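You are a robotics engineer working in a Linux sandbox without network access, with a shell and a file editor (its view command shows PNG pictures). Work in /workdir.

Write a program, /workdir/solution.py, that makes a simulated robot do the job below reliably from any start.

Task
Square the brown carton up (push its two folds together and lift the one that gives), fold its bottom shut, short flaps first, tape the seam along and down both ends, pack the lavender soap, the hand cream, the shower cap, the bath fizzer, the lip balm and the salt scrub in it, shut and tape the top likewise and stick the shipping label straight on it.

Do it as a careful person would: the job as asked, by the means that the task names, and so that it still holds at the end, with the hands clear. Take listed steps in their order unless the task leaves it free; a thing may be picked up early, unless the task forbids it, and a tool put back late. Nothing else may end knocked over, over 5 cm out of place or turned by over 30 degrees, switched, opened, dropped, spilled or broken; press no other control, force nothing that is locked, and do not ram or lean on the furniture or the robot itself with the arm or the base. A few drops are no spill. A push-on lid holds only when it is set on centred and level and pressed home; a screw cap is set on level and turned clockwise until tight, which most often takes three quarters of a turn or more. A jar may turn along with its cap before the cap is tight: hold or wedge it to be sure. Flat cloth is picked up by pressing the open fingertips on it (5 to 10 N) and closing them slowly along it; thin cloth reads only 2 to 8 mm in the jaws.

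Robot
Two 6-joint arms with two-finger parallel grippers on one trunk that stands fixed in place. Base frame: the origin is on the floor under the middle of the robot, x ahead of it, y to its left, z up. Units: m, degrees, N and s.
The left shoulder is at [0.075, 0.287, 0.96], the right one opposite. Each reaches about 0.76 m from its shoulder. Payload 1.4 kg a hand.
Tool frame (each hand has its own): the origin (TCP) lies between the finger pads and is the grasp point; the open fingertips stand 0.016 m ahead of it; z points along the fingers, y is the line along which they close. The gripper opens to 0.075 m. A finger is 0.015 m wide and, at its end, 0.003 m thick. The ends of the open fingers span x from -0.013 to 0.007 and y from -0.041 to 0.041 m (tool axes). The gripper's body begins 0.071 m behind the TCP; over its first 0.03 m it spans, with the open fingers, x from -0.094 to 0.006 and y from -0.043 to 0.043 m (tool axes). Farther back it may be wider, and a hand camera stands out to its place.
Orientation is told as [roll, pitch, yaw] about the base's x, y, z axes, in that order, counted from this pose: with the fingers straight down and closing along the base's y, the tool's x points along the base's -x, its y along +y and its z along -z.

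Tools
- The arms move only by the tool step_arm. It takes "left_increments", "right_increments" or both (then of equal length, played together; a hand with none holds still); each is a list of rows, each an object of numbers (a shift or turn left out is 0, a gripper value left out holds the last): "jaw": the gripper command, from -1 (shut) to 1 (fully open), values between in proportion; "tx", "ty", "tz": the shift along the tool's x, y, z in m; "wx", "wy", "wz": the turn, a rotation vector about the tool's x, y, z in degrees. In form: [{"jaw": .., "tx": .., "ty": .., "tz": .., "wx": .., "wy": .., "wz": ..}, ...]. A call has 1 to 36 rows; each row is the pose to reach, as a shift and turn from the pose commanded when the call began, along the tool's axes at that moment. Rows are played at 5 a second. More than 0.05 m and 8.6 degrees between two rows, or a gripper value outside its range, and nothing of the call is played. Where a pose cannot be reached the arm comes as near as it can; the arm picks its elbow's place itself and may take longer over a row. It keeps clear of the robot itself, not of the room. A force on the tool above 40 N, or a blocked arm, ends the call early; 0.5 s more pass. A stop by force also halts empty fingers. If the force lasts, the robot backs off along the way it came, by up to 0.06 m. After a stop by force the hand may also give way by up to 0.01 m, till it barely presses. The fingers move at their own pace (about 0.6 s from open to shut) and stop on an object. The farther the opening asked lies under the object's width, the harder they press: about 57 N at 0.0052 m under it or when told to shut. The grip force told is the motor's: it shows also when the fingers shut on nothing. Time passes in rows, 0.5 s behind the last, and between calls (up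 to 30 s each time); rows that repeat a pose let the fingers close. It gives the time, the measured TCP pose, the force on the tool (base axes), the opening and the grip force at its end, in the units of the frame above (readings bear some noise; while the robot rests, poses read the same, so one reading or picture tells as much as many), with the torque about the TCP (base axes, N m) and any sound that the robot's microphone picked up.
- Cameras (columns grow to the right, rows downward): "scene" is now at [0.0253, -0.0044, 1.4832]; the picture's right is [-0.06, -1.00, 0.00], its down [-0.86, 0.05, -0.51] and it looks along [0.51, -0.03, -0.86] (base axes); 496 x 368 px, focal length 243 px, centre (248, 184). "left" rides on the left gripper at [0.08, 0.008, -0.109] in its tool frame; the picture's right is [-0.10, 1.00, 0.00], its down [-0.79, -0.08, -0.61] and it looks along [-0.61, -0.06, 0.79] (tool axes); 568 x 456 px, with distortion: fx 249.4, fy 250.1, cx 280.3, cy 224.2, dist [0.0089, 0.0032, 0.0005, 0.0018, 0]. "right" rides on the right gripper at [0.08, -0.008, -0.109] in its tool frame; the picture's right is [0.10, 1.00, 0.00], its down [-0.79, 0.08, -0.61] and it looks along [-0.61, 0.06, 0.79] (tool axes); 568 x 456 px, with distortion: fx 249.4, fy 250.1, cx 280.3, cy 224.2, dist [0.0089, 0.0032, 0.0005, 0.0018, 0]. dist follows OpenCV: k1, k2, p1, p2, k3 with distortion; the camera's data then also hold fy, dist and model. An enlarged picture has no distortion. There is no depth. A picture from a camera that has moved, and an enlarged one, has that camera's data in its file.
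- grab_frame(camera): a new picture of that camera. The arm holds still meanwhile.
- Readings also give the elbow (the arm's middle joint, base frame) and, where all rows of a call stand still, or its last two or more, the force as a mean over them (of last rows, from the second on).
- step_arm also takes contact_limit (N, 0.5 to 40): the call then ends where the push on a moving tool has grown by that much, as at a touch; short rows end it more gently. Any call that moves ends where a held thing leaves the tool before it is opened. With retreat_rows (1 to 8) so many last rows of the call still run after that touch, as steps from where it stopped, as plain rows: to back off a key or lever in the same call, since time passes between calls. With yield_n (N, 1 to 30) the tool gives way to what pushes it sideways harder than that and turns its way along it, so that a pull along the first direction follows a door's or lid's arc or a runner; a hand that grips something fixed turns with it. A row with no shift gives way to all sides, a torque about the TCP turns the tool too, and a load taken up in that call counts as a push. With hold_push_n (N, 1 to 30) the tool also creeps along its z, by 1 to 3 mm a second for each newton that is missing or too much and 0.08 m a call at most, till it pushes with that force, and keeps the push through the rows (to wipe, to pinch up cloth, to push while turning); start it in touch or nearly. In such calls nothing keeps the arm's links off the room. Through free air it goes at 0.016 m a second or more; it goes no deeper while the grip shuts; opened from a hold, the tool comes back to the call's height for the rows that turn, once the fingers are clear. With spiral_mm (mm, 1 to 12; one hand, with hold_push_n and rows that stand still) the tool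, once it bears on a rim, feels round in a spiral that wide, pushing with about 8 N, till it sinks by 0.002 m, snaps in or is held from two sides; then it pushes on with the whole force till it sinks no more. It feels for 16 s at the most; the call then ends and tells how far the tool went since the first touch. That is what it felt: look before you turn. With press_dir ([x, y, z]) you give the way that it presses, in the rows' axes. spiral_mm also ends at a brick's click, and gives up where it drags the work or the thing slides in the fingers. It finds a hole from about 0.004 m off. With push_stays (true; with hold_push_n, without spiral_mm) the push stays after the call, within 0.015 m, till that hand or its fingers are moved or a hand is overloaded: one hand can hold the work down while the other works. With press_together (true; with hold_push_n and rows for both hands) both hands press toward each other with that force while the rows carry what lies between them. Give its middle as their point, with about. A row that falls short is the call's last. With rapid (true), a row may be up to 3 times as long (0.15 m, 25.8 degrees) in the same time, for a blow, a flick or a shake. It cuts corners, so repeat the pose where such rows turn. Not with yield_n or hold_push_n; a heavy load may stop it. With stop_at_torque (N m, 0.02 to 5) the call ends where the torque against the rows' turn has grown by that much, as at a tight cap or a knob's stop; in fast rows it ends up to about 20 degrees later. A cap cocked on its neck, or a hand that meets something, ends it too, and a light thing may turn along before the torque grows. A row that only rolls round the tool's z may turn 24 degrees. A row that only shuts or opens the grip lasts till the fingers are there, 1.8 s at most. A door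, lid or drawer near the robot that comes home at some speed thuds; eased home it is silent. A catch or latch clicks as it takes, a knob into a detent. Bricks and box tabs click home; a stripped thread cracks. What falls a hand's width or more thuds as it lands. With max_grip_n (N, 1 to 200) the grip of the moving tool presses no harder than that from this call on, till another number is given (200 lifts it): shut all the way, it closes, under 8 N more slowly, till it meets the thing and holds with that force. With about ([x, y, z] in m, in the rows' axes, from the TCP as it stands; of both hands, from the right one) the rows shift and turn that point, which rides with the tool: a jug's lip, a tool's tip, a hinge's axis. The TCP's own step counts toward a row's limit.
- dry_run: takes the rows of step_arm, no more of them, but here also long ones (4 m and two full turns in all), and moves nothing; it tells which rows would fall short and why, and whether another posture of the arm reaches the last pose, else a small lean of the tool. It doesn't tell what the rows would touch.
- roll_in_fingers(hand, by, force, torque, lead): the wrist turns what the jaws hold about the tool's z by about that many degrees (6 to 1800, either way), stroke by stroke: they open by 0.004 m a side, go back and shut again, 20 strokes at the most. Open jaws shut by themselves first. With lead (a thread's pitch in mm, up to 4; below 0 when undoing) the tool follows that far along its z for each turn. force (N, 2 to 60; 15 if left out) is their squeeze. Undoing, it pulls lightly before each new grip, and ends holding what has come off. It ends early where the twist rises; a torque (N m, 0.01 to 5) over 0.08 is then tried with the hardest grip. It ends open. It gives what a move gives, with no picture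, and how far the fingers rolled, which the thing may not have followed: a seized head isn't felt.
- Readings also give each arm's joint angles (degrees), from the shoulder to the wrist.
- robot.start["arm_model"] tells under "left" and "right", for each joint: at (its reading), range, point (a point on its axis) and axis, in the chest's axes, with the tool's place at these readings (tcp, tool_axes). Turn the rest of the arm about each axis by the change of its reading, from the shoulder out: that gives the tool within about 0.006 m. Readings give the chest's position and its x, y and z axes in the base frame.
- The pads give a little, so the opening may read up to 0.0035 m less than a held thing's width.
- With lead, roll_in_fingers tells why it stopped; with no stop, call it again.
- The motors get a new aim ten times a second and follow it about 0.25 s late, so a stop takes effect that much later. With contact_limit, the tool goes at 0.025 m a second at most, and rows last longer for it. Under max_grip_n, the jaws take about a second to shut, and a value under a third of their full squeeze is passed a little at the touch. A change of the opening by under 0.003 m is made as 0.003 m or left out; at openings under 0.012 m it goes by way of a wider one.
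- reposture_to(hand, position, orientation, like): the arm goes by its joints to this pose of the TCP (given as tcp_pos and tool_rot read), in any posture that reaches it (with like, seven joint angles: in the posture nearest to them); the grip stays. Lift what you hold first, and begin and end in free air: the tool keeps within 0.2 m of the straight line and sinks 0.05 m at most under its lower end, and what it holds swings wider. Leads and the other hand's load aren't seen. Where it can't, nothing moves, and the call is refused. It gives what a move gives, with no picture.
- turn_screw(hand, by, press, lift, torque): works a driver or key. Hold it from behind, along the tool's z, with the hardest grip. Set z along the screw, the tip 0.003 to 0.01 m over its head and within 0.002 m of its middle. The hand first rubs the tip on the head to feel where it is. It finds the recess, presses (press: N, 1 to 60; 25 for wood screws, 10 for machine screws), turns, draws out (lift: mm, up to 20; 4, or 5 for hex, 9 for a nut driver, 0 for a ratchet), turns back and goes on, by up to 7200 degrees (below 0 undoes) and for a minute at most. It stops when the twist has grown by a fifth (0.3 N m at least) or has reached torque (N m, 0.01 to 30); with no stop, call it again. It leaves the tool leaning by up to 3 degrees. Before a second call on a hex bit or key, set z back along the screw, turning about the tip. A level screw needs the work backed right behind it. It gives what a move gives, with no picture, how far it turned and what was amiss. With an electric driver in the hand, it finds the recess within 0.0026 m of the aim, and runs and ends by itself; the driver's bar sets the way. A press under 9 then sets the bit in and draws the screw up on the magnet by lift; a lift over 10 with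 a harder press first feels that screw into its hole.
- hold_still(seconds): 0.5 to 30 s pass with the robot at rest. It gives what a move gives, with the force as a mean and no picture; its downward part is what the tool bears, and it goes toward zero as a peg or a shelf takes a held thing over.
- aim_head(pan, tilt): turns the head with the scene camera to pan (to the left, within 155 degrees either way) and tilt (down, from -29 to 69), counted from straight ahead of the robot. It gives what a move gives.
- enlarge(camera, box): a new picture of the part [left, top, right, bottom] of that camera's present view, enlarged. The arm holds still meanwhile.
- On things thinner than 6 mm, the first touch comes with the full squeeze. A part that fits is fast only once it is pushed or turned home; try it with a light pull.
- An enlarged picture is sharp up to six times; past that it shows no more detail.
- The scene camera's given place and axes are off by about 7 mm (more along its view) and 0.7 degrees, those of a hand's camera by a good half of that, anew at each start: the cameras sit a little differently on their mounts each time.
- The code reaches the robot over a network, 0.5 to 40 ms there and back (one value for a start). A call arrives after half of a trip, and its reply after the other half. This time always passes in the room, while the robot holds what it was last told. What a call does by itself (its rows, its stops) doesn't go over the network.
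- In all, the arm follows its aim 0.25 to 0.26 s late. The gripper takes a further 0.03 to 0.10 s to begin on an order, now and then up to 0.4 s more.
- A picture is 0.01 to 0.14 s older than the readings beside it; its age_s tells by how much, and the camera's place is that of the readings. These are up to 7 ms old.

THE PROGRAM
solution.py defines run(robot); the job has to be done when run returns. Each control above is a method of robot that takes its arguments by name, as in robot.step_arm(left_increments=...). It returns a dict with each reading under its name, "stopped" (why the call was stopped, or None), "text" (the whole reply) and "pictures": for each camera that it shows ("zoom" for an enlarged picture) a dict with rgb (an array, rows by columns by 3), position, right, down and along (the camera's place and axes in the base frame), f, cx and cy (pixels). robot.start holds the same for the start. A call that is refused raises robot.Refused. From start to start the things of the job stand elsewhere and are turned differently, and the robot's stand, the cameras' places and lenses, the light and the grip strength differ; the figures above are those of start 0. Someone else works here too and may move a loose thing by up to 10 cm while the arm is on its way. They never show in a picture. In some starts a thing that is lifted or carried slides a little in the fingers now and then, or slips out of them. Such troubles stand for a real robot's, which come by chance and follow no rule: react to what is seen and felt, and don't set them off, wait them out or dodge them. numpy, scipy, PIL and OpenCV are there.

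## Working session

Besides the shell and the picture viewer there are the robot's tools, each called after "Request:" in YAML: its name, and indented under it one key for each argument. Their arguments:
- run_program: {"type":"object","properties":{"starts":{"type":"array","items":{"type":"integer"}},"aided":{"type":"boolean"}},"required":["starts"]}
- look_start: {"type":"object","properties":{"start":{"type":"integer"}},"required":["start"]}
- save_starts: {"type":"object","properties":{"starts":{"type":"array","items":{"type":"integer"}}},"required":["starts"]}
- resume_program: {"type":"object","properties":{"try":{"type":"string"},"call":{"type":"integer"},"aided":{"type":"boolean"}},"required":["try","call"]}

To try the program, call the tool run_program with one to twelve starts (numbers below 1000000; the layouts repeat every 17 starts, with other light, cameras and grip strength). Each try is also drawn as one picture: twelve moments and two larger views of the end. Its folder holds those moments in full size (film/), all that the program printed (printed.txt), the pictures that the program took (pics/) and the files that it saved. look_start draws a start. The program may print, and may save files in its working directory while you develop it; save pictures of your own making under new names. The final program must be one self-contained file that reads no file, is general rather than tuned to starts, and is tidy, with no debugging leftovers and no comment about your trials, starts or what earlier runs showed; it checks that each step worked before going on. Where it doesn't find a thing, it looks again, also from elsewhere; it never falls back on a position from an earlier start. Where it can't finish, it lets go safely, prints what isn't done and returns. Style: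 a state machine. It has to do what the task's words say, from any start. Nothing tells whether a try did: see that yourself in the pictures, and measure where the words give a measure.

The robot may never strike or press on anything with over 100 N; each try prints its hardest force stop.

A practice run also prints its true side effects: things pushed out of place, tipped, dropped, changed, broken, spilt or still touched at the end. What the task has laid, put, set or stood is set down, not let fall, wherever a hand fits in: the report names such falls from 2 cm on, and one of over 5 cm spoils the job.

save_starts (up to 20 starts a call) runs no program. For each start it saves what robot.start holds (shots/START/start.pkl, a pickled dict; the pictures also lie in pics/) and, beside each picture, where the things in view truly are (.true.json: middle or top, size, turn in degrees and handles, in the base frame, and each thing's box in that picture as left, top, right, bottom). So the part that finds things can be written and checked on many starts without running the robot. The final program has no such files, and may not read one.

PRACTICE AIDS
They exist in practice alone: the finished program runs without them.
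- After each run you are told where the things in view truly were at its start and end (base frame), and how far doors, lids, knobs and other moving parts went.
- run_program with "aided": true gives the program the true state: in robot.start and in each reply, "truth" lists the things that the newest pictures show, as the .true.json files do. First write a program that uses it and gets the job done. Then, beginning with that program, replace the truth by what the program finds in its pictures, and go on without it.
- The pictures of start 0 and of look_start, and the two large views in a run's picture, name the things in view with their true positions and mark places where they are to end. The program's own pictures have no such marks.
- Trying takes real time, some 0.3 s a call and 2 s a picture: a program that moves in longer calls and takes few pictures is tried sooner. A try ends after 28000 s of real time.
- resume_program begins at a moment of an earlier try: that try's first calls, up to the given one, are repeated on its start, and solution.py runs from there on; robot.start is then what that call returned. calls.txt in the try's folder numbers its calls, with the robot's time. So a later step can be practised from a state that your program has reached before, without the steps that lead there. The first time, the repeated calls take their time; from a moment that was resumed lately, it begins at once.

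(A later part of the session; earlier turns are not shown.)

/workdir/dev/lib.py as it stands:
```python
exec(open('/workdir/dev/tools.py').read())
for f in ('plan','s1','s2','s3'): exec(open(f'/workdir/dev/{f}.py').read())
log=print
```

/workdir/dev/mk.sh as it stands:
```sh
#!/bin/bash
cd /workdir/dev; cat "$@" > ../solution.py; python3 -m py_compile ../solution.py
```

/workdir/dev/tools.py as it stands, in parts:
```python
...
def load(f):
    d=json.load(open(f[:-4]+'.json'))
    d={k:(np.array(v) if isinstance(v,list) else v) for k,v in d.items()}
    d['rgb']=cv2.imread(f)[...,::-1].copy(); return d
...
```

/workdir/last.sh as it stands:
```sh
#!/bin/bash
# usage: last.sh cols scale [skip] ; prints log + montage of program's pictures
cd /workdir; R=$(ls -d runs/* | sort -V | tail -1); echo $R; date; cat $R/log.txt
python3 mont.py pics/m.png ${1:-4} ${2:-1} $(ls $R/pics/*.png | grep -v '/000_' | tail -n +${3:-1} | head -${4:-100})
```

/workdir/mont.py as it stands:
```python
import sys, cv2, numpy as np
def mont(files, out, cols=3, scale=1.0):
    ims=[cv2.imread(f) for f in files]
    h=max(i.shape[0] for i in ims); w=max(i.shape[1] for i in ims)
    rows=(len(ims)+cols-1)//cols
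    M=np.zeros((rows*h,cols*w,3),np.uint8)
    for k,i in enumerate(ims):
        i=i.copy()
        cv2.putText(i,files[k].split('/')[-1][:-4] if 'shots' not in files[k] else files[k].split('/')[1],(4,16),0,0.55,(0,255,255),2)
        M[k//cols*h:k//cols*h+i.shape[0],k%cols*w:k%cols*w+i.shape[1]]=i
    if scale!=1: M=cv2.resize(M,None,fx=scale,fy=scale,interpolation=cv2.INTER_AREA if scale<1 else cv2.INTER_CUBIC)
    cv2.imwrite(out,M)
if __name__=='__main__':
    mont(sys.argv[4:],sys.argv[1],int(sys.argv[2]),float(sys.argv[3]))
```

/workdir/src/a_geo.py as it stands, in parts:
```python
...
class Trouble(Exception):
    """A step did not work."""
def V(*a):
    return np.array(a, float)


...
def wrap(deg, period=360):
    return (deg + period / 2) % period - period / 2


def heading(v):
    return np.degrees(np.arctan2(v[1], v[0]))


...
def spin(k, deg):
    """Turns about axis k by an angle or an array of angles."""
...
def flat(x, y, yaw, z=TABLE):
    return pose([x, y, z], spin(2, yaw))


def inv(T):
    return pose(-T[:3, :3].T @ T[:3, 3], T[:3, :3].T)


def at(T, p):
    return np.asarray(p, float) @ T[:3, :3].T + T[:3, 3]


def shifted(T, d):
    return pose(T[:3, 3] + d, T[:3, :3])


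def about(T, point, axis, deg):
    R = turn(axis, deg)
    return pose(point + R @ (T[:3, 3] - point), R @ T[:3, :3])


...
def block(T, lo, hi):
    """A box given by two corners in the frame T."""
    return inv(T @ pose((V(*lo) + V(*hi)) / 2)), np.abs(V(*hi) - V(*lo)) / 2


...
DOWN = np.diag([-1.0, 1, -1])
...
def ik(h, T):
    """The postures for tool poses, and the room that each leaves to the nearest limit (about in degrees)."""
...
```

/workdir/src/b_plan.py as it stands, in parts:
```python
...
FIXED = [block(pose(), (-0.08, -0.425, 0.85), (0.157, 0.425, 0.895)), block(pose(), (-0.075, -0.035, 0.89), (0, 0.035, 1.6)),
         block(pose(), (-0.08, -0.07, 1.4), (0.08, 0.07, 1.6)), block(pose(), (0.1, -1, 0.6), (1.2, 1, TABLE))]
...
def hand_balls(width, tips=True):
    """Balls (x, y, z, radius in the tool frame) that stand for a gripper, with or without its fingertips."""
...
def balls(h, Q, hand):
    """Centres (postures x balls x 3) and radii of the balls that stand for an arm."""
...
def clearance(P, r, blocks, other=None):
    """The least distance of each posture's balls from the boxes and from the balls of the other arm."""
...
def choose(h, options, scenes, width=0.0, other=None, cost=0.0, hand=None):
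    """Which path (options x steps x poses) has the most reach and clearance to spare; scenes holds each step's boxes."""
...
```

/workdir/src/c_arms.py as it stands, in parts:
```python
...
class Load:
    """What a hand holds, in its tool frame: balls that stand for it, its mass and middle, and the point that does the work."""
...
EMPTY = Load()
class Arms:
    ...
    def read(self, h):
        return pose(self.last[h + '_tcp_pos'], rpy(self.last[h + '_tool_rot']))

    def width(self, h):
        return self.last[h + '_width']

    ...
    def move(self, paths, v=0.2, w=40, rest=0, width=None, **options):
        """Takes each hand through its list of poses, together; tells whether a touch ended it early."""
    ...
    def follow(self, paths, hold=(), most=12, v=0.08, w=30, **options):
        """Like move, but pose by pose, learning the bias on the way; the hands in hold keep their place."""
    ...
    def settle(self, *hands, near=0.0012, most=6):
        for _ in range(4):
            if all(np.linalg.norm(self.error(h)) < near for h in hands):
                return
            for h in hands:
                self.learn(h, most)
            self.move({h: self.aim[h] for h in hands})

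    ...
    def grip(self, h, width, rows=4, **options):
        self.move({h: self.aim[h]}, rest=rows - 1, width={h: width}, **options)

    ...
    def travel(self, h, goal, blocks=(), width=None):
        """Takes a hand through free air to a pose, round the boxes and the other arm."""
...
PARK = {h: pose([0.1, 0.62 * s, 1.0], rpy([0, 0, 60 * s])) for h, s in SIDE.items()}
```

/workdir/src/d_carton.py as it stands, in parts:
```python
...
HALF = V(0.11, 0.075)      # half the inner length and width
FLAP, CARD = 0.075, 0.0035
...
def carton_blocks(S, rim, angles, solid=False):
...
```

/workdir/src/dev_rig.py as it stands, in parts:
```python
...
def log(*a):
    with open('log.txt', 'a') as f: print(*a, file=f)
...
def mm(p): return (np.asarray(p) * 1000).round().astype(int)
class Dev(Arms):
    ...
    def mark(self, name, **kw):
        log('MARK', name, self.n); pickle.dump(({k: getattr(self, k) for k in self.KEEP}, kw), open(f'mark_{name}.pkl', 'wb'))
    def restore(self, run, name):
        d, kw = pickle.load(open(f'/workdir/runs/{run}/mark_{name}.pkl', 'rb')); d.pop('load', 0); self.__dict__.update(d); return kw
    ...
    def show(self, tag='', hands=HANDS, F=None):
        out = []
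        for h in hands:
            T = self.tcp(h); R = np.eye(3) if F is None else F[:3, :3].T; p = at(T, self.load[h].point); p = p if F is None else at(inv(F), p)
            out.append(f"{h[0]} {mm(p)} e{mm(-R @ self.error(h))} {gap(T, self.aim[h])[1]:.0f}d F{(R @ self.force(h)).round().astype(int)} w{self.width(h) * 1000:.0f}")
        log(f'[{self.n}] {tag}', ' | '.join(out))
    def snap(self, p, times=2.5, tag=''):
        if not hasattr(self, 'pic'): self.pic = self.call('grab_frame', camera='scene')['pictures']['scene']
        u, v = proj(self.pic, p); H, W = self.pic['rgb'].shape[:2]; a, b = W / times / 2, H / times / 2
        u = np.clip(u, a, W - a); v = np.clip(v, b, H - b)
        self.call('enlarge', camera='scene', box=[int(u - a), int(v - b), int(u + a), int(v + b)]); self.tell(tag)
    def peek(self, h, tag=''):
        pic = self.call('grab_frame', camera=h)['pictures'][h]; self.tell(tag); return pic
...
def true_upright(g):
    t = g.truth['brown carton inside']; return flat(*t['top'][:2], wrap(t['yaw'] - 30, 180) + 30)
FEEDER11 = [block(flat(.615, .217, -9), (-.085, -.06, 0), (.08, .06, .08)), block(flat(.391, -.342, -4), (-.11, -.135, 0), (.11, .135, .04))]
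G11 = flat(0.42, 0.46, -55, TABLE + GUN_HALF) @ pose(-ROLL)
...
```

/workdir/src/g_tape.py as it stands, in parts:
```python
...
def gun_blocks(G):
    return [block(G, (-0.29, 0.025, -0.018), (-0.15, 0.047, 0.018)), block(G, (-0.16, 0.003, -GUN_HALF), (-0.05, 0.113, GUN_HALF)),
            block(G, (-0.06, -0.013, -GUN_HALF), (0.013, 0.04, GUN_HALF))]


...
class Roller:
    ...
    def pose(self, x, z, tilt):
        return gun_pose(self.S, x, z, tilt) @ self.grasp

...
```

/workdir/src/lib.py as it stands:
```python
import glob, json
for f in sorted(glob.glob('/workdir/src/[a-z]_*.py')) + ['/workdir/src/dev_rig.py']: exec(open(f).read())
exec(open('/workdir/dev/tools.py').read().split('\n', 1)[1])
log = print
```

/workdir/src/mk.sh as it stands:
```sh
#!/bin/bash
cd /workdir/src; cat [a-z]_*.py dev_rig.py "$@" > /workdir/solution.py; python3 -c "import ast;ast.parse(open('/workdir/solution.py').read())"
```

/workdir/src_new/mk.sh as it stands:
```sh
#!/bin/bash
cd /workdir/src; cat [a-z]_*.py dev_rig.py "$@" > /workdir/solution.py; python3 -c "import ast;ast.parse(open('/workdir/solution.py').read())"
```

View /workdir/pics/m.png

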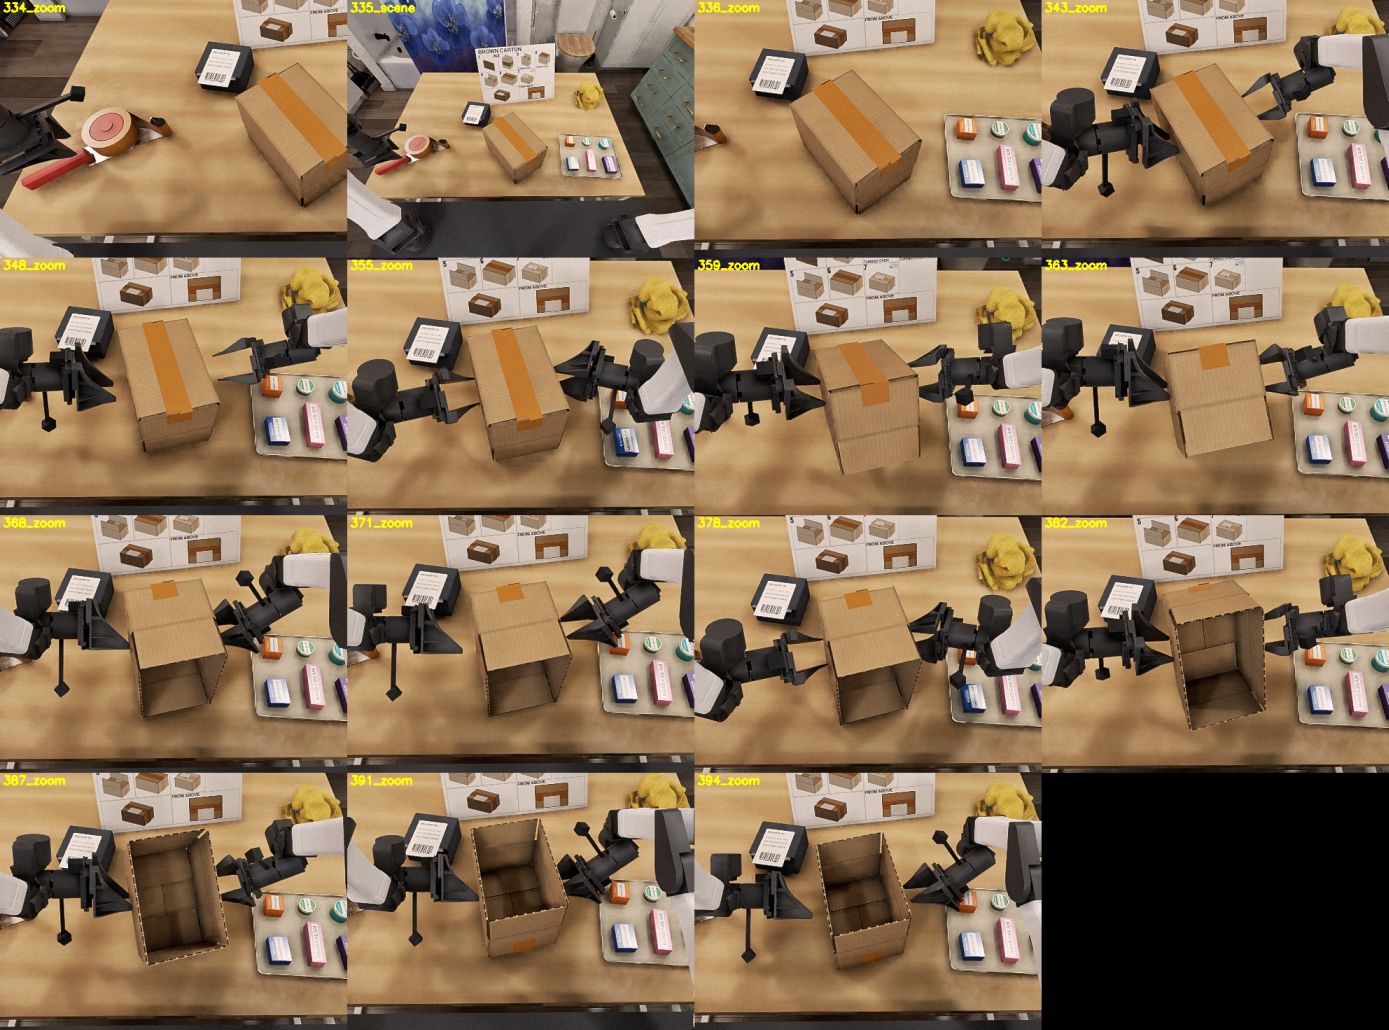

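```bash
cd /workdir
cat > dev/k13.py <<'E'
exec(open('/workdir/src/lib.py').read())
L=pickle.load(open('/workdir/dev/layouts.pkl','rb'))
N=['lavender soap','hand cream','shower cap','bath fizzer','lip balm','salt scrub']
for s,T in L.items():
    o=[]
    for n in N:
        if n in T:
            c=V(*T[n]['centre']); d=c[:2]-(.06,-.3); o.append('%s r%.2f a%4.0f'%(n.split()[-1][:4],np.hypot(*d),wrap(T[n]['yaw']-heading(d),180)))
    print(s,' | '.join(o))
hand=hand_balls(.054,True)
for yaw in (-20,12,33):
  S=flat(.41,0,yaw); blocks=carton_blocks(S,.1028,(0,0,0,0))
  for y in (-.03,.03):
    o=[]
    for x in (-.06,-.045,-.03,-.015,0,.02,.04,.06,.075):
        keys=[(p,l,f,tw) for p in range(-50,56,5) for l in range(-20,21,5) for f in (0,180) for tw in (-10,0,10)]
        R=np.array([S[:3,:3]@spin(2,tw)@spin(0,l)@spin(1,-p)@spin(2,f)@DOWN for p,l,f,tw in keys])
        T=np.tile(np.eye(4),(len(R),1,1)); T[:,:3,:3]=R; T[:,:3,3]=at(S,[x,y,.038])
        Q,room=ik('right',T); cl=clearance(*balls('right',Q,hand),FIXED+blocks); sc=np.minimum(room/1000,cl); i=sc.argmax()
        o.append('%d:%s r%.0f c%.0f'%(x*1000,','.join(map(str,keys[i])),room[i],cl[i]*1000))
    print(yaw,y,' | '.join(o))
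E
python3 dev/k13.py
```

```text
0 soap r0.55 a -59 | crea r0.47 a -62 | cap r0.41 a -47 | fizz r0.35 a -68 | balm r0.42 a -71 | scru r0.50 a -73
1 soap r0.34 a  77 | crea r0.42 a  76 | cap r0.50 a  82 | fizz r0.50 a  89 | balm r0.41 a -87 | scru r0.33 a -88
2 soap r0.44 a  65 | crea r0.37 a  51 | cap r0.29 a  51 | fizz r0.38 a  32 | balm r0.44 a  43 | scru r0.49 a  51
3 soap r0.37 a -17 | crea r0.34 a -10 | cap r0.36 a  10 | fizz r0.25 a   7 | balm r0.24 a -10 | scru r0.28 a -26
4 soap r0.21 a  88 | crea r0.29 a  86 | cap r0.38 a  89 | fizz r0.39 a -79 | balm r0.31 a -71 | scru r0.23 a -68
5 soap r0.46 a  83 | crea r0.38 a  72 | cap r0.29 a  78 | fizz r0.34 a  53 | balm r0.42 a  61 | scru r0.49 a  68
6 soap r0.41 a  50 | crea r0.36 a  33 | cap r0.30 a  29 | fizz r0.41 a  16 | balm r0.45 a  29 | scru r0.48 a  38
7 soap r0.49 a -52 | crea r0.41 a -53 | cap r0.36 a -36 | fizz r0.28 a -56 | balm r0.35 a -63 | scru r0.43 a -66
8 soap r0.46 a -82 | crea r0.37 a -88 | cap r0.29 a -77 | fizz r0.30 a  74 | balm r0.38 a  79 | scru r0.46 a  82
9 soap r0.26 a  51 | crea r0.32 a  58 | cap r0.41 a  67 | fizz r0.37 a  77 | balm r0.29 a  79 | scru r0.21 a  71
10 soap r0.44 a  85 | crea r0.36 a  75 | cap r0.28 a  81 | fizz r0.32 a  54 | balm r0.40 a  63 | scru r0.47 a  69
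11 soap r0.30 a  23 | crea r0.30 a   1 | cap r0.29 a -10 | fizz r0.40 a -12 | balm r0.40 a   3 | scru r0.40 a  15
12 soap r0.27 a -17 | crea r0.32 a -36 | cap r0.36 a -43 | fizz r0.45 a -39 | balm r0.41 a -25 | scru r0.37 a -15
13 soap r0.28 a   9 | crea r0.29 a -14 | cap r0.30 a -25 | fizz r0.41 a -24 | balm r0.40 a  -9 | scru r0.38 a   3
14 soap r0.42 a  48 | crea r0.38 a  31 | cap r0.32 a  26 | fizz r0.43 a  14 | balm r0.46 a  27 | scru r0.50 a  36
15 soap r0.19 a  25 | crea r0.19 a  -8 | cap r0.20 a -28 | fizz r0.30 a -23 | balm r0.29 a  -3 | scru r0.28 a  13
16 soap r0.43 a  57 | crea r0.38 a  41 | cap r0.31 a  38 | fizz r0.41 a  23 | balm r0.46 a  35 | scru r0.50 a  44
-20 -0.03 -60:15,-5,0,0 r37 c-1 | -45:10,-5,0,10 r33 c-2 | -30:30,-10,0,10 r41 c-2 | -15:15,-5,0,0 r32 c-3 | 0:0,-5,0,0 r19 c-2 | 20:10,-5,0,0 r22 c-1 | 40:25,-10,0,10 r29 c-1 | 60:50,-15,0,10 r42 c-0 | 75:45,-15,0,10 r39 c0
-20 0.03 -60:5,10,0,0 r33 c-1 | -45:10,10,0,-10 r35 c-0 | -30:-15,15,180,0 r0 c-1 | -15:-5,15,180,0 r3 c1 | 0:5,20,180,0 r5 c5 | 20:15,20,180,0 r6 c5 | 40:20,20,180,0 r5 c3 | 60:45,15,0,10 r51 c6 | 75:50,15,0,0 r46 c7
12 -0.03 -60:5,-10,0,0 r32 c-1 | -45:10,-10,0,10 r36 c-0 | -30:30,-10,0,10 r59 c-2 | -15:25,-15,0,10 r46 c-2 | 0:40,-10,0,-10 r53 c-3 | 20:10,-10,0,0 r16 c2 | 40:25,-10,0,0 r29 c-0 | 60:45,-10,0,-10 r42 c6 | 75:55,-10,0,-10 r49 c10
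12 0.03 -60:5,10,0,0 r37 c-1 | -45:10,10,0,-10 r40 c-0 | -30:30,10,0,-10 r56 c-2 | -15:25,15,0,-10 r52 c-2 | 0:5,20,0,10 r20 c-0 | 20:10,20,0,0 r25 c2 | 40:25,10,0,0 r32 c-0 | 60:45,15,0,10 r52 c6 | 75:50,15,0,0 r52 c7
33 -0.03 -60:5,-15,0,0 r34 c-1 | -45:10,-10,0,10 r40 c-0 | -30:30,-10,0,10 r60 c-2 | -15:25,-15,0,10 r52 c-2 | 0:40,-10,0,-10 r61 c-3 | 20:10,-10,0,0 r16 c2 | 40:25,-15,0,0 r30 c-0 | 60:45,-15,0,-10 r46 c6 | 75:50,-20,0,0 r51 c9
33 0.03 -60:5,10,0,0 r37 c-1 | -45:10,10,0,-10 r41 c-0 | -30:30,10,0,-10 r60 c-2 | -15:25,15,0,-10 r53 c-2 | 0:40,10,0,10 r60 c-3 | 20:10,20,0,0 r19 c2 | 40:25,20,0,0 r33 c-0 | 60:45,15,0,10 r49 c6 | 75:50,15,0,0 r53 c7
```

```bash
cd /workdir; cat > dev/k13.py <<'E'
exec(open('/workdir/src/lib.py').read())
def walls(S,top=.178): return [block(S@flat(0,0,90*k,0),(HALF[k%2],-.2,0),(HALF[k%2]+.05,.2,top-.004*(1-k%2))) for k in range(4)]
hand=hand_balls(.052,True)
for yaw in (12,):
  S=flat(.41,0,yaw); blocks=walls(S)
  for z in (.032,.045):
   for y in (-.028,.028):
    o=[]
    for x in (-.06,-.045,-.03,-.015,0,.02,.04,.06,.075):
        keys=[(p,l,f,tw) for p in range(-50,56,5) for l in range(-20,21,5) for f in (0,180) for tw in (-15,-8,0,8,15)]
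        R=np.array([S[:3,:3]@spin(2,tw)@spin(0,l)@spin(1,-p)@spin(2,f)@DOWN for p,l,f,tw in keys])
        T=np.tile(np.eye(4),(len(R),1,1)); T[:,:3,:3]=R; T[:,:3,3]=at(S,[x,y,z])
        Q,room=ik('right',T); cl=clearance(*balls('right',Q,hand),FIXED+blocks); sc=np.minimum(room/1000,cl); i=sc.argmax()
        o.append('%d:%s r%.0f c%.0f'%(x*1000,','.join(map(str,keys[i])),room[i],cl[i]*1000))
    print(yaw,z,y,' | '.join(o))
E
python3 dev/k13.py; ls runs/058_start11/pics | tail -5
```

```text
12 0.032 -0.028 -60:-30,-20,180,-15 r-14 c-9 | -45:-20,-15,180,-15 r-14 c-11 | -30:-15,-15,180,-15 r-14 c-14 | -15:0,0,0,15 r18 c-10 | 0:5,0,0,15 r21 c-5 | 20:10,-5,0,0 r19 c-1 | 40:25,-10,0,15 r34 c-0 | 60:40,-15,0,8 r44 c6 | 75:50,-15,0,0 r47 c9
12 0.032 0.028 -60:-25,-15,0,-15 r-17 c-19 | -45:-5,20,0,15 r18 c-18 | -30:0,20,0,15 r20 c-14 | -15:5,20,0,15 r23 c-10 | 0:5,10,0,8 r17 c-4 | 20:10,20,0,0 r26 c2 | 40:25,10,0,-15 r32 c-0 | 60:40,15,0,-8 r46 c6 | 75:50,15,0,0 r52 c7
12 0.045 -0.028 -60:-15,-5,0,15 r11 c-11 | -45:-20,-15,180,-15 r-14 c-11 | -30:-5,5,0,15 r17 c-12 | -15:0,5,0,15 r19 c-7 | 0:0,0,0,15 r13 c-3 | 20:10,-10,0,0 r15 c2 | 40:25,-10,0,15 r34 c-0 | 60:55,-5,0,-15 r48 c6 | 75:55,-10,0,-8 r50 c11
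12 0.045 0.028 -60:-15,5,0,-15 r16 c-11 | -45:-10,0,0,-15 r12 c-15 | -30:-5,15,0,8 r15 c-12 | -15:-5,10,0,-15 r17 c-5 | 0:0,5,0,-15 r13 c2 | 20:10,20,0,0 r25 c2 | 40:25,10,0,-15 r32 c-0 | 60:50,10,0,15 r56 c7 | 75:50,15,0,0 r52 c9
387_zoom.png
391_zoom.json
391_zoom.png
394_zoom.json
394_zoom.png
```

```bash
cd /workdir; cat > src/i_pack.py <<'E'


FLOOR, RIM = 0.0075, 0.1028     # inside the upright carton; its long creases
PAD = V(0, 0, 0.008)


class Good:
    """One of the things to pack. Its slot is x, y, z in the carton; it is held ahead of its middle, by a tool with a pitch."""

    def __init__(self, name, size, ways, slot, ahead, pitch):
        self.name, self.size, self.ways, self.slot, self.ahead, self.pitch = name, V(*size), ways, V(*slot), ahead, pitch
        self.corners = np.array([[x, y, z] for x in (-1, 1) for y in (-1, 1) for z in (-1, 1)]) * self.size / 2

    def block(self, G):
        return block(G, -self.size / 2, self.size / 2)


# The camera has room in the carton only while the fingers are in its far half; at the near end it stays outside, over the flap.
GOODS = [Good('lavender soap', (0.075, 0.048, 0.028), 2, (-0.004, -0.028, 0), 0.022, 10),
         Good('hand cream', (0.1, 0.032, 0.03), 2, (0.025, 0.034, 0), 0.008, 18),
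         Good('shower cap', (0.06, 0.045, 0.026), 2, (0.072, -0.028, 0), -0.012, 38),
         Good('bath fizzer', (0.042, 0.042, 0.036), 4, (-0.075, -0.03, 0), 0, -5),
         Good('lip balm', (0.04, 0.04, 0.02), 24, (0.008, -0.026, 0.028), 0, 5),
         Good('salt scrub', (0.048, 0.048, 0.036), 24, (-0.068, 0.028, 0), 0, -5)]


def pack(g, good, G, S, blocks):
    """The right hand takes the good from its pose G and sets it down in the carton S."""
    wide, top = good.size[1], good.size[2] / 2
    keys = [(360 * k / good.ways, lean, good.pitch + more) for k in range(good.ways) for lean in (-16, -8, 0, 8, 16) for more in range(-16, 25, 8)]
    grasps = [pose(spin(2, way) @ V(good.ahead, 0, top - 0.01), spin(2, way) @ spin(0, lean) @ spin(1, -pitch) @ DOWN) @ pose(-PAD) for way, lean, pitch in keys]
    cost = V(*[(lean / 25) ** 2 + ((pitch - good.pitch) / 35) ** 2 for _, lean, pitch in keys])
    carton = carton_blocks(S, RIM, (0, 0, 0, 0), solid=True)
    opening = min(0.075, wide + 0.022)
    best = choose('right', [[shifted(G @ T, Z * up) for up in (0, 0.06)] for T in grasps], [blocks + carton], opening, cost=cost)
    T, held = G @ grasps[best], inv(pose([good.ahead, 0, top - 0.01], spin(1, -keys[best][2]) @ DOWN) @ pose(-PAD))
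    log(good.name, keys[best])  # dev
    g.travel('right', shifted(T, 0.06 * Z), blocks + carton + [good.block(G)], width=opening)
    g.follow({'right': shifted(T, 0.028 * Z)}, v=0.08)
    g.follow({'right': T}, v=0.06)
    g.settle('right', near=0.002)
    g.grip('right', 0, rows=7, max_grip_n=12)
    g.show('grip', ['right'], F=G)  # dev
    if abs(g.width('right') - wide) > 0.008:
        g.grip('right', opening)
        g.move({'right': shifted(T, 0.06 * Z)}, v=0.08)
        raise Trouble(f'the {good.name} is not between the fingers')
    g.load['right'] = Load(np.c_[at(held, good.corners), np.full(8, 0.005)], 0.06)
    g.move({'right': shifted(T, 0.06 * Z)}, v=0.08)
    R = spin(0, 10 * np.sign(good.slot[1])) @ spin(1, -good.pitch) @ DOWN
    spot = good.slot + Z * FLOOR - R @ held[:3, 3]
    spot[2] = good.slot[2] + FLOOR - (at(held, good.corners) @ R.T)[:, 2].min()
    P = S @ pose(spot, R)
    inward = -S[:3, 1] * good.slot[1] / 2
    g.travel('right', shifted(P, inward + Z * (RIM + FLAP + 0.015 - good.slot[2])), blocks + carton)
    g.settle('right', near=0.002)
    g.follow({'right': [shifted(P, inward + 0.1 * Z), shifted(P, inward + 0.055 * Z), shifted(P, 0.042 * Z)]}, v=0.08)
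    g.settle('right')
    g.show('over', ['right'], F=S); g.snap(at(S, Z * .1))  # dev
    g.move({'right': shifted(P, 0.002 * Z)}, v=0.025, contact_limit=4)
    g.show('down', ['right'], F=S); g.snap(at(S, Z * .1))  # dev
    g.load['right'] = EMPTY
    g.grip('right', wide + 0.007, max_grip_n=200)
    g.move({'right': [shifted(g.aim['right'], 0.03 * Z), shifted(P, inward + 0.07 * Z), shifted(P, inward + Z * (RIM + FLAP - good.slot[2]))]}, v=0.08)
E
cat >> src/dev_rig.py <<'E'
def true_good(g, good):
    t = g.truth[good.name]; return flat(*t['centre'][:2], t['yaw'], t['centre'][2])
def goods_in(g, S):
    log('      in:', *[f"{t['name'].split()[-1]} {mm(at(inv(S), t['centre']))} y{wrap(t['yaw'] - heading(S[:3, 0]), 180):.0f} t{t['tilt']}" for t in g.fresh if t['name'] in [k.name for k in GOODS] and t['centre'][1] > -.12])
E
cat > src/x1.py <<'E'
def trial(g):
    g.restore('058_start11','upright'); blocks=FEEDER11[:1]+gun_blocks(G11); S=true_upright(g)
    g.travel('left',PARK['left'],blocks+carton_blocks(S,RIM,(0,0,0,0),True))
    for k,good in enumerate(GOODS):
        pack(g,good,true_good(g,good),S,blocks+[o.block(true_good(g,o)) for o in GOODS[k+1:]])
        g.peek('right'); S=true_upright(g); log('S',mm(S[:3,3]),heading(S[:3,0])); goods_in(g,S)
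    g.travel('right',PARK['right'],blocks+carton_blocks(S,RIM,(0,0,0,0),True)); g.snap(at(S,Z*.1)); goods_in(g,S); g.mark('packed')
E
src/mk.sh x1.py
```

```text
(no output)
```

Request:
resume_program:
  try: "058_start11"
  call: 341
  aided: true

```text
start 11: the program ran to its end; ended at 459 s after 6 calls; force stops 0; side effects: pc soap is still touched; picture: runs/059_start11/film.png
truly, at the start (base frame, m): lavender soap middle [0.336, -0.424, 0.758], turned -1.0 degrees; brown carton inside top [0.382, 0.14, 0.818], turned -79.0 degrees; hand cream middle [0.356, -0.34, 0.759], turned -7.0 degrees; shower cap middle [0.342, -0.254, 0.757], turned -1.0 degrees; bath fizzer middle [0.457, -0.262, 0.762], turned -7.0 degrees; lip balm middle [0.459, -0.347, 0.754], turned -4.0 degrees; salt scrub middle [0.441, -0.428, 0.762], turned -4.0 degrees; shipping label middle [0.589, 0.221, 0.815], turned -99.0 degrees; brown carton front bottom flap middle [0.339, 0.132, 0.742], turned to 0.0 degrees (shut 90.0, open 0.0); brown carton back bottom flap middle [0.367, -0.015, 0.751], turned to 0.0 degrees (shut 90.0, open 0.0); brown carton left bottom flap middle [0.336, 0.167, 0.748], turned to 0.0 degrees (shut 90.0, open 0.0); brown carton right bottom flap middle [0.377, -0.049, 0.744], turned to -0.0 degrees (shut 90.0, open 0.0); gift tray middle [0.391, -0.342, 0.745], turned -4.0 degrees; brown carton back wall middle [0.454, 0.001, 0.751], turned to 178.0 degrees (shut 90.0, open 0.0); brown carton left wall middle [0.419, 0.183, 0.748], turned to 2.0 degrees (shut 90.0, open 0.0); brown carton right wall middle [0.461, -0.034, 0.744], turned to 2.0 degrees (shut 90.0, open 0.0)
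truly, at the end (base frame, m): brown carton middle [0.402, 0.075, 0.792], turned 12.0 degrees; lavender soap middle [0.335, -0.423, 0.815], turned 0.0 degrees; brown carton inside top [0.418, 0.0, 0.748], turned 12.0 degrees; hand cream middle [0.356, -0.34, 0.759], turned -7.0 degrees; shower cap middle [0.342, -0.254, 0.757], turned -1.0 degrees; bath fizzer middle [0.457, -0.262, 0.762], turned -7.0 degrees; lip balm middle [0.459, -0.347, 0.754], turned -4.0 degrees; salt scrub middle [0.441, -0.428, 0.762], turned -4.0 degrees; shipping label middle [0.589, 0.221, 0.815], turned -99.0 degrees; gift tray middle [0.391, -0.342, 0.745], turned -4.0 degrees; brown carton back wall middle [0.44, -0.074, 0.792], turned to 92.2 degrees (shut 90.0, open 0.0); brown carton back top flap middle [0.44, -0.074, 0.881], turned to 0.7 degrees (shut 90.0, open 0.0); brown carton back bottom flap middle [0.432, -0.037, 0.742], turned to 90.2 degrees (shut 90.0, open 0.0); brown carton left wall middle [0.312, -0.024, 0.792], turned to 87.8 degrees (shut 90.0, open 0.0); brown carton left top flap middle [0.313, -0.023, 0.877], turned to 1.3 degrees (shut 90.0, open 0.0); red tape gun middle [0.399, 0.488, 0.769], turned -55.0 degrees
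truly, parts that move: brown carton front bottom flap turns from 90 (shut) to 0 (open) degrees: 0 at the start, 0 to 90.3 on the way, 90.2 at the end; brown carton back bottom flap turns from 90 (shut) to 0 (open) degrees: 0 at the start, 0 to 90.3 on the way, 90.2 at the end; brown carton left bottom flap turns from 90 (shut) to 0 (open) degrees: 0 at the start, 0 to 89.9 on the way, 89.9 at the end; brown carton right bottom flap turns from 90 (shut) to 0 (open) degrees: -0 at the start, -0 to 90 on the way, 89.9 at the end; brown carton back wall turns from 90 (shut) to 0 (open) degrees: 178 at the start, 92.2 to 178 on the way, 92.2 at the end; brown carton left wall turns from 90 (shut) to 0 (open) degrees: 2 at the start, 2 to 87.8 on the way, 87.8 at the end; brown carton right wall turns from 90 (shut) to 0 (open) degrees: 2 at the start, 2 to 87.8 on the way, 87.8 at the end; brown carton front top flap turns from 90 (shut) to 0 (open) degrees: 1.3 at the start, 1 to 1.3 on the way, 1 at the end
```

```bash
cd /workdir; ./last.sh 4 0.7 16
```

```text
runs/059_start11
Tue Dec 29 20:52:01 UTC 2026
   choose right 14 room 53 clear 24 apart 9000
lavender soap (0.0, 0, 10)
[346] grip r [24 -1 -5] e[ 0 -1 -1] 0d F[ 0 -1  0] w48
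TROUBLE a pose is out of reach of the right arm
[347]  l [100 622 982] e[ 0  2 -2] 0d F[ 0 -1  2] w50 | r [ 359 -425  810] e[ 0 -1 -4] 0d F[0 0 2] w48Traceback (most recent call last):
  File "/workdir/mont.py", line 14, in <module>
    mont(sys.argv[4:],sys.argv[1],int(sys.argv[2]),float(sys.argv[3]))
    ~~~~^^^^^^^^^^^^^^^^^^^^^^^^^^^^^^^^^^^^^^^^^^^^^^^^^^^^^^^^^^^^^^
  File "/workdir/mont.py", line 4, in mont
    h=max(i.shape[0] for i in ims); w=max(i.shape[1] for i in ims)
ValueError: max() iterable argument is empty
```

```bash
cd /workdir; python3 - <<'E'
import re
s=open('src/i_pack.py').read()
a=s.index("    P = S @ pose(spot, R)")
s=s[:a]+'''    P = S @ pose(spot, R)
    way = way_in(S, P, good, g.load['right'])
    g.travel('right', way[0], blocks + carton)
    g.follow({'right': way[:-1]}, v=0.1)
    g.follow({'right': way[-1]}, v=0.06)
    g.settle('right')
    g.show('over', ['right'], F=S); g.snap(at(S, Z * .1))  # dev
    g.move({'right': shifted(P, 0.002 * Z)}, v=0.025, contact_limit=4)
    g.show('down', ['right'], F=S); g.snap(at(S, Z * .1))  # dev
    g.load['right'] = EMPTY
    g.grip('right', wide + 0.007, max_grip_n=200)
    g.move({'right': [shifted(g.aim['right'], 0.025 * Z)] + way[:0:-1]}, v=0.08)
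    g.move({'right': way[0]})
'''
s=s.replace('''def pack(g,''','''def way_in(S, P, good, load):
    """Tool poses from over the upright carton to a little above the pose P inside it."""
    walls = [block(S @ flat(0, 0, 90 * k, 0), (HALF[k % 2], -0.09 - 0.03 * (k % 2), 0), (HALF[k % 2] + 0.02, 0.09 + 0.03 * (k % 2), RIM + FLAP)) for k in range(4)]
    low = 0.042 - good.slot[2] / 2
    ups, shares = np.linspace(RIM + FLAP + 0.012 - good.slot[2], low + 0.012, 4), (1, 0.6, 0.2, 0)
    keys = [(more, back) for more in range(0, 41, 5) for back in (-0.02, 0, 0.02, 0.04)]
    options = [[shifted(about(P, P[:3, 3], S[:3, 1], -more * s), S[:3, :3] @ V(-back * s, -good.slot[1] / 2, up)) for up, s in zip(ups, shares)]
               for more, back in keys]
    hand = np.r_[hand_balls(good.size[1]), load.balls]
    best = choose('right', options, [walls], hand=hand, cost=V(*[more / 200 + abs(back) for more, back in keys]))
    log('   way', keys[best], ik('right', np.array(options[best] + [P]))[1].round())  # dev
    return options[best] + [shifted(P, low * Z)]


def pack(g,''')
open('src/i_pack.py','w').write(s)
E
src/mk.sh x1.py
```

```text
(no output)
```

Request:
resume_program:
  try: "058_start11"
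  call: 341
  aided: true

```text
start 11: the program ran to its end; ended at 619 s after 127 calls; force stops 0; side effects: none; picture: runs/060_start11/film.png
truly, at the start (base frame, m): lavender soap middle [0.336, -0.424, 0.758], turned -1.0 degrees; brown carton inside top [0.382, 0.14, 0.818], turned -79.0 degrees; hand cream middle [0.356, -0.34, 0.759], turned -7.0 degrees; shower cap middle [0.342, -0.254, 0.757], turned -1.0 degrees; bath fizzer middle [0.457, -0.262, 0.762], turned -7.0 degrees; lip balm middle [0.459, -0.347, 0.754], turned -4.0 degrees; salt scrub middle [0.441, -0.428, 0.762], turned -4.0 degrees; shipping label middle [0.589, 0.221, 0.815], turned -99.0 degrees; brown carton front bottom flap middle [0.339, 0.132, 0.742], turned to 0.0 degrees (shut 90.0, open 0.0); brown carton back bottom flap middle [0.367, -0.015, 0.751], turned to 0.0 degrees (shut 90.0, open 0.0); brown carton left bottom flap middle [0.336, 0.167, 0.748], turned to 0.0 degrees (shut 90.0, open 0.0); brown carton right bottom flap middle [0.377, -0.049, 0.744], turned to -0.0 degrees (shut 90.0, open 0.0); gift tray middle [0.391, -0.342, 0.745], turned -4.0 degrees; brown carton back wall middle [0.454, 0.001, 0.751], turned to 178.0 degrees (shut 90.0, open 0.0); brown carton left wall middle [0.419, 0.183, 0.748], turned to 2.0 degrees (shut 90.0, open 0.0); brown carton right wall middle [0.461, -0.034, 0.744], turned to 2.0 degrees (shut 90.0, open 0.0)
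truly, at the end (base frame, m): brown carton middle [0.402, 0.075, 0.792], turned 12.0 degrees; lavender soap middle [0.422, -0.032, 0.76], turned 13.0 degrees; brown carton inside top [0.419, 0.0, 0.748], turned 12.0 degrees; hand cream middle [0.435, 0.039, 0.761], turned 11.0 degrees; shower cap middle [0.5, -0.014, 0.76], turned 14.0 degrees; bath fizzer middle [0.362, -0.046, 0.765], turned -80.0 degrees; lip balm middle [0.441, -0.03, 0.783], turned -34.0 degrees; salt scrub middle [0.347, 0.016, 0.765], turned -49.0 degrees; shipping label middle [0.589, 0.221, 0.815], turned -99.0 degrees; red tape gun middle [0.399, 0.488, 0.769], turned -55.0 degrees
truly, parts that move: brown carton front bottom flap turns from 90 (shut) to 0 (open) degrees: 0 at the start, 0 to 90.2 on the way, 90.1 at the end; brown carton back bottom flap turns from 90 (shut) to 0 (open) degrees: 0 at the start, 0 to 90.2 on the way, 90.1 at the end; brown carton left bottom flap turns from 90 (shut) to 0 (open) degrees: 0 at the start, 0 to 89.9 on the way, 89.8 at the end; brown carton right bottom flap turns from 90 (shut) to 0 (open) degrees: -0 at the start, -0 to 89.9 on the way, 89.8 at the end; brown carton back wall turns from 90 (shut) to 0 (open) degrees: 178 at the start, 92.2 to 178 on the way, 92.2 at the end; brown carton left wall turns from 90 (shut) to 0 (open) degrees: 2 at the start, 2 to 87.8 on the way, 87.8 at the end; brown carton right wall turns from 90 (shut) to 0 (open) degrees: 2 at the start, 2 to 87.8 on the way, 87.8 at the end; brown carton back top flap turns from 90 (shut) to 0 (open) degrees: 0.7 at the start, 0.7 to 0.7 on the way, 0.7 at the end
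```

```bash
cd /workdir; ./last.sh 4 0.7 1
```

```text
runs/060_start11
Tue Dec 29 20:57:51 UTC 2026
   choose right 14 room 53 clear 24 apart 9000
lavender soap (0.0, 0, 10)
[346] grip r [23 -1 -5] e[ 0 -1 -1] 0d F[ 2 -1 -2] w48
   choose right 10 room 8 clear 4 apart 9000
   way (10, 0.02) [ 8.  9.  8.  8. 14.]
[357] over r [ 19 -28  65] e[0 0 1] 0d F[ 0 -1  1] w48
       [402  75 792]y12t90 bB=90 bT=1 bw=92 fB=90 fT=1 lB=90 lw=88 rB=90 rT=-0 rw=88
   call 360 | stopped in row 8 (right hand): CONTACT
[360] down r [ 19 -28  27] e[-1  1  2] 0d F[1 0 0] w48
       [402  75 792]y12t90 bB=90 bT=1 bw=92 fB=90 fT=1 lB=90 lw=88 rB=90 rT=-0 rw=88
       [402  75 792]y12t90 bB=90 bT=1 bw=92 fB=90 fT=1 lT=1 lw=88 rT=-0 rw=88
S [418   0 740] 12.0
      in: soap [ -4 -32  20] y1 t3
   choose right 14 room 41 clear 29 apart 9000
hand cream (0.0, 0, 18)
[369] grip r [11 -1 -3] e[ 1 -1 -1] 0d F[ 0  0 -1] w31
   choose right 7 room 22 clear -0 apart 9000
   way (5, 0.04) [22. 23. 22. 23. 24.]
[376] over r [35 35 65] e[0 1 0] 1d F[ 0  0 -1] w31
       [402  75 792]y12t90 bB=90 bT=1 bw=92 fB=90 fT=1 rB=90 rT=-0 rw=88
[378] down r [36 36 26] e[0 1 1] 1d F[-1  0 -1] w31
       [402  75 792]y12t90 bB=90 bw=92 fB=90 fT=1 lB=90 rB=90 rT=-0 rw=88
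       [402  75 792]y12t90 bB=90 bT=1 bw=92 fB=90 fT=1 lT=1 lw=88 rT=-0 rw=88
S [419   0 740] 12.0
      in: soap [ -4 -31  20] y1 t3 cream [24 35 21] y-1 t3
   choose right 13 room 20 clear 13 apart 9000
shower cap (0.0, 0, 30)
[387] grip r [-8 -1 -5] e[ 0 -1 -1] 0d F[0 0 0] w44
   choose right 1 room 17 clear 1 apart 9000
   way (0, 0) [17. 24. 30. 34. 39.]
[397] over r [ 65 -28  66] e[0 1 1] 0d F[1 1 0] w44
       [402  75 792]y12t90 bB=90 bT=1 bw=92 fB=90 fT=1 lB=90 rB=90 rT=-0 rw=88
[399] down r [ 66 -28  30] e[1 1 5] 0d F[ 0  0 -1] w44
       [402  75 792]y12t90 bB=90 bT=1 bw=92 fB=90 fT=1 lB=90 rB=90 rT=-0 rw=88
       [402  75 792]y12t90 bB=90 bT=1 bw=92 fB=90 fT=1 lT=1 rB=90 rT=-0 rw=88
S [419   0 740] 12.0
      in: soap [ -4 -31  20] y1 t3 cream [24 35 21] y-1 t3 cap [ 76 -31  20] y2 t0
   choose right 44 room 32 clear 42 apart 9000
bath fizzer (90.0, 0, -5)
[408] grip r [ 0  0 -1] e[ 0  0 -1] 0d F[ 0  0 -2] w42
   choose right 28 room 14 clear 9 apart 9000
   way (35, -0.02) [29. 22. 15. 14. 22.]
[416] over r [-76 -30  71] e[0 0 0] 0d F[ 0 -1  1] w41
       [402  75 792]y12t90 bB=90 bT=1 bw=92 fB=90 fT=1 lB=90 lT=1 lw=88
   call 418 | stopped in row 8 (right hand): CONTACT
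[418] down r [-75 -29  36] e[1 1 3] 0d F[ 0  0 -1] w41
       [402  75 792]y12t90 bB=90 bT=1 bw=92 fB=90 fT=1 lB=90 lT=1 lw=88
       [402  75 792]y12t90 bT=1 bw=92 fT=1 lB=90 lT=0 lw=88 rT=-0
S [419   0 740] 12.0
      in: soap [ -4 -31  20] y1 t3 cream [24 35 21] y-1 t3 cap [ 76 -31  20] y2 t0 fizzer [-65 -33  25] y88 t0
   choose right 104 room 35 clear 27 apart 9000
lip balm (45.0, 0, 5)
[427] grip r [ 0  2 -9] e[ 0  1 -1] 1d F[ 1  0 -1] w39
   choose right 11 room 4 clear 8 apart 9000
   way (10, 0.04) [10.  9.  5.  4.  9.]
[438] over r [ 11 -26  71] e[2 1 2] 0d F[-2  0 -1] w39
       [402  75 792]y12t90 bB=90 bT=1 bw=92 fB=90 fT=1 rB=90 rT=-0 rw=88
   call 440 | stopped in row 5 (right hand): CONTACT
[440] down r [ 10 -26  56] e[2 1 2] 0d F[2 2 0] w39
       [402  75 792]y12t90 bB=90 bT=1 bw=92 fB=90 lB=90 rB=90 rT=-0 rw=88
       [402  75 792]y12t90 bT=1 bw=92 fT=1 lT=0 lw=88 rT=-0 rw=88
S [419   0 740] 12.0
      in: soap [ -4 -32  20] y1 t3 cream [24 35 21] y-1 t3 cap [ 76 -31  20] y2 t0 fizzer [-65 -33  25] y88 t0 balm [ 15 -34  43] y-46 t3
   choose right 134 room 31 clear 42 apart 9000
salt scrub (60.0, 0, -5)
[449] grip r [-1  0 -1] e[ 0  1 -1] 0d F[ 0  0 -2] w47
   choose right 13 room 20 clear 13 apart 9000
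   way (15, 0) [20. 22. 22. 23. 25.]
[459] over r [-69  29  71] e[-1  1  0] 0d F[3 2 1] w47
       [402  75 792]y12t90 bB=90 bw=92 fB=90 fT=1 lB=90 lT=0 lw=88
   call 461 | stopped in row 8 (right hand): CONTACT
[461] down r [-71  28  36] e[-3  0 -1] 1d F[ 1  0 -1] w47
       [402  75 792]y12t90 bB=90 bw=92 fB=90 fT=1 lB=90 lT=-1 lw=88
       [402  75 792]y12t90 bT=1 bw=92 fT=1 lB=90 lT=-1 lw=88 rT=-0
S [419   0 740] 12.0
      in: soap [ -4 -32  20] y1 t3 cream [24 35 21] y-1 t3 cap [ 76 -31  20] y2 t0 fizzer [-65 -33  25] y88 t0 balm [ 15 -34  43] y-46 t3 scrub [-67  31  25] y-61 t0
       [402  75 792]y12t90 red tape gun [399 488 769] y-55 t0 z[740 798]
      in: soap [ -4 -32  20] y1 t3 cream [24 35 21] y-1 t3 cap [ 76 -31  20] y2 t0 fizzer [-65 -33  25] y88 t0 balm [ 15 -34  43] y-46 t3 scrub [-67  31  25] y-61 t0
MARK packed 468
```

```bash
cd /workdir; R=runs/060_start11/pics; ls $R | grep png | tr '\n' ' '; python3 mont.py pics/m.png 3 0.9 $(ls $R/*_zoom.png | sed -n '2p;6p;8p;13p') $(ls $R/*_right.png | sed -n '2p;7p')
```

```text
396_zoom.png 414_scene.png 415_zoom.png 417_zoom.png 421_right.png 434_zoom.png 436_zoom.png 440_right.png 456_zoom.png 458_zoom.png 462_right.png 475_zoom.png 478_zoom.png 482_right.png 498_zoom.png 500_zoom.png 505_right.png 520_zoom.png 522_zoom.png 526_right.png 529_zoom.png 
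```

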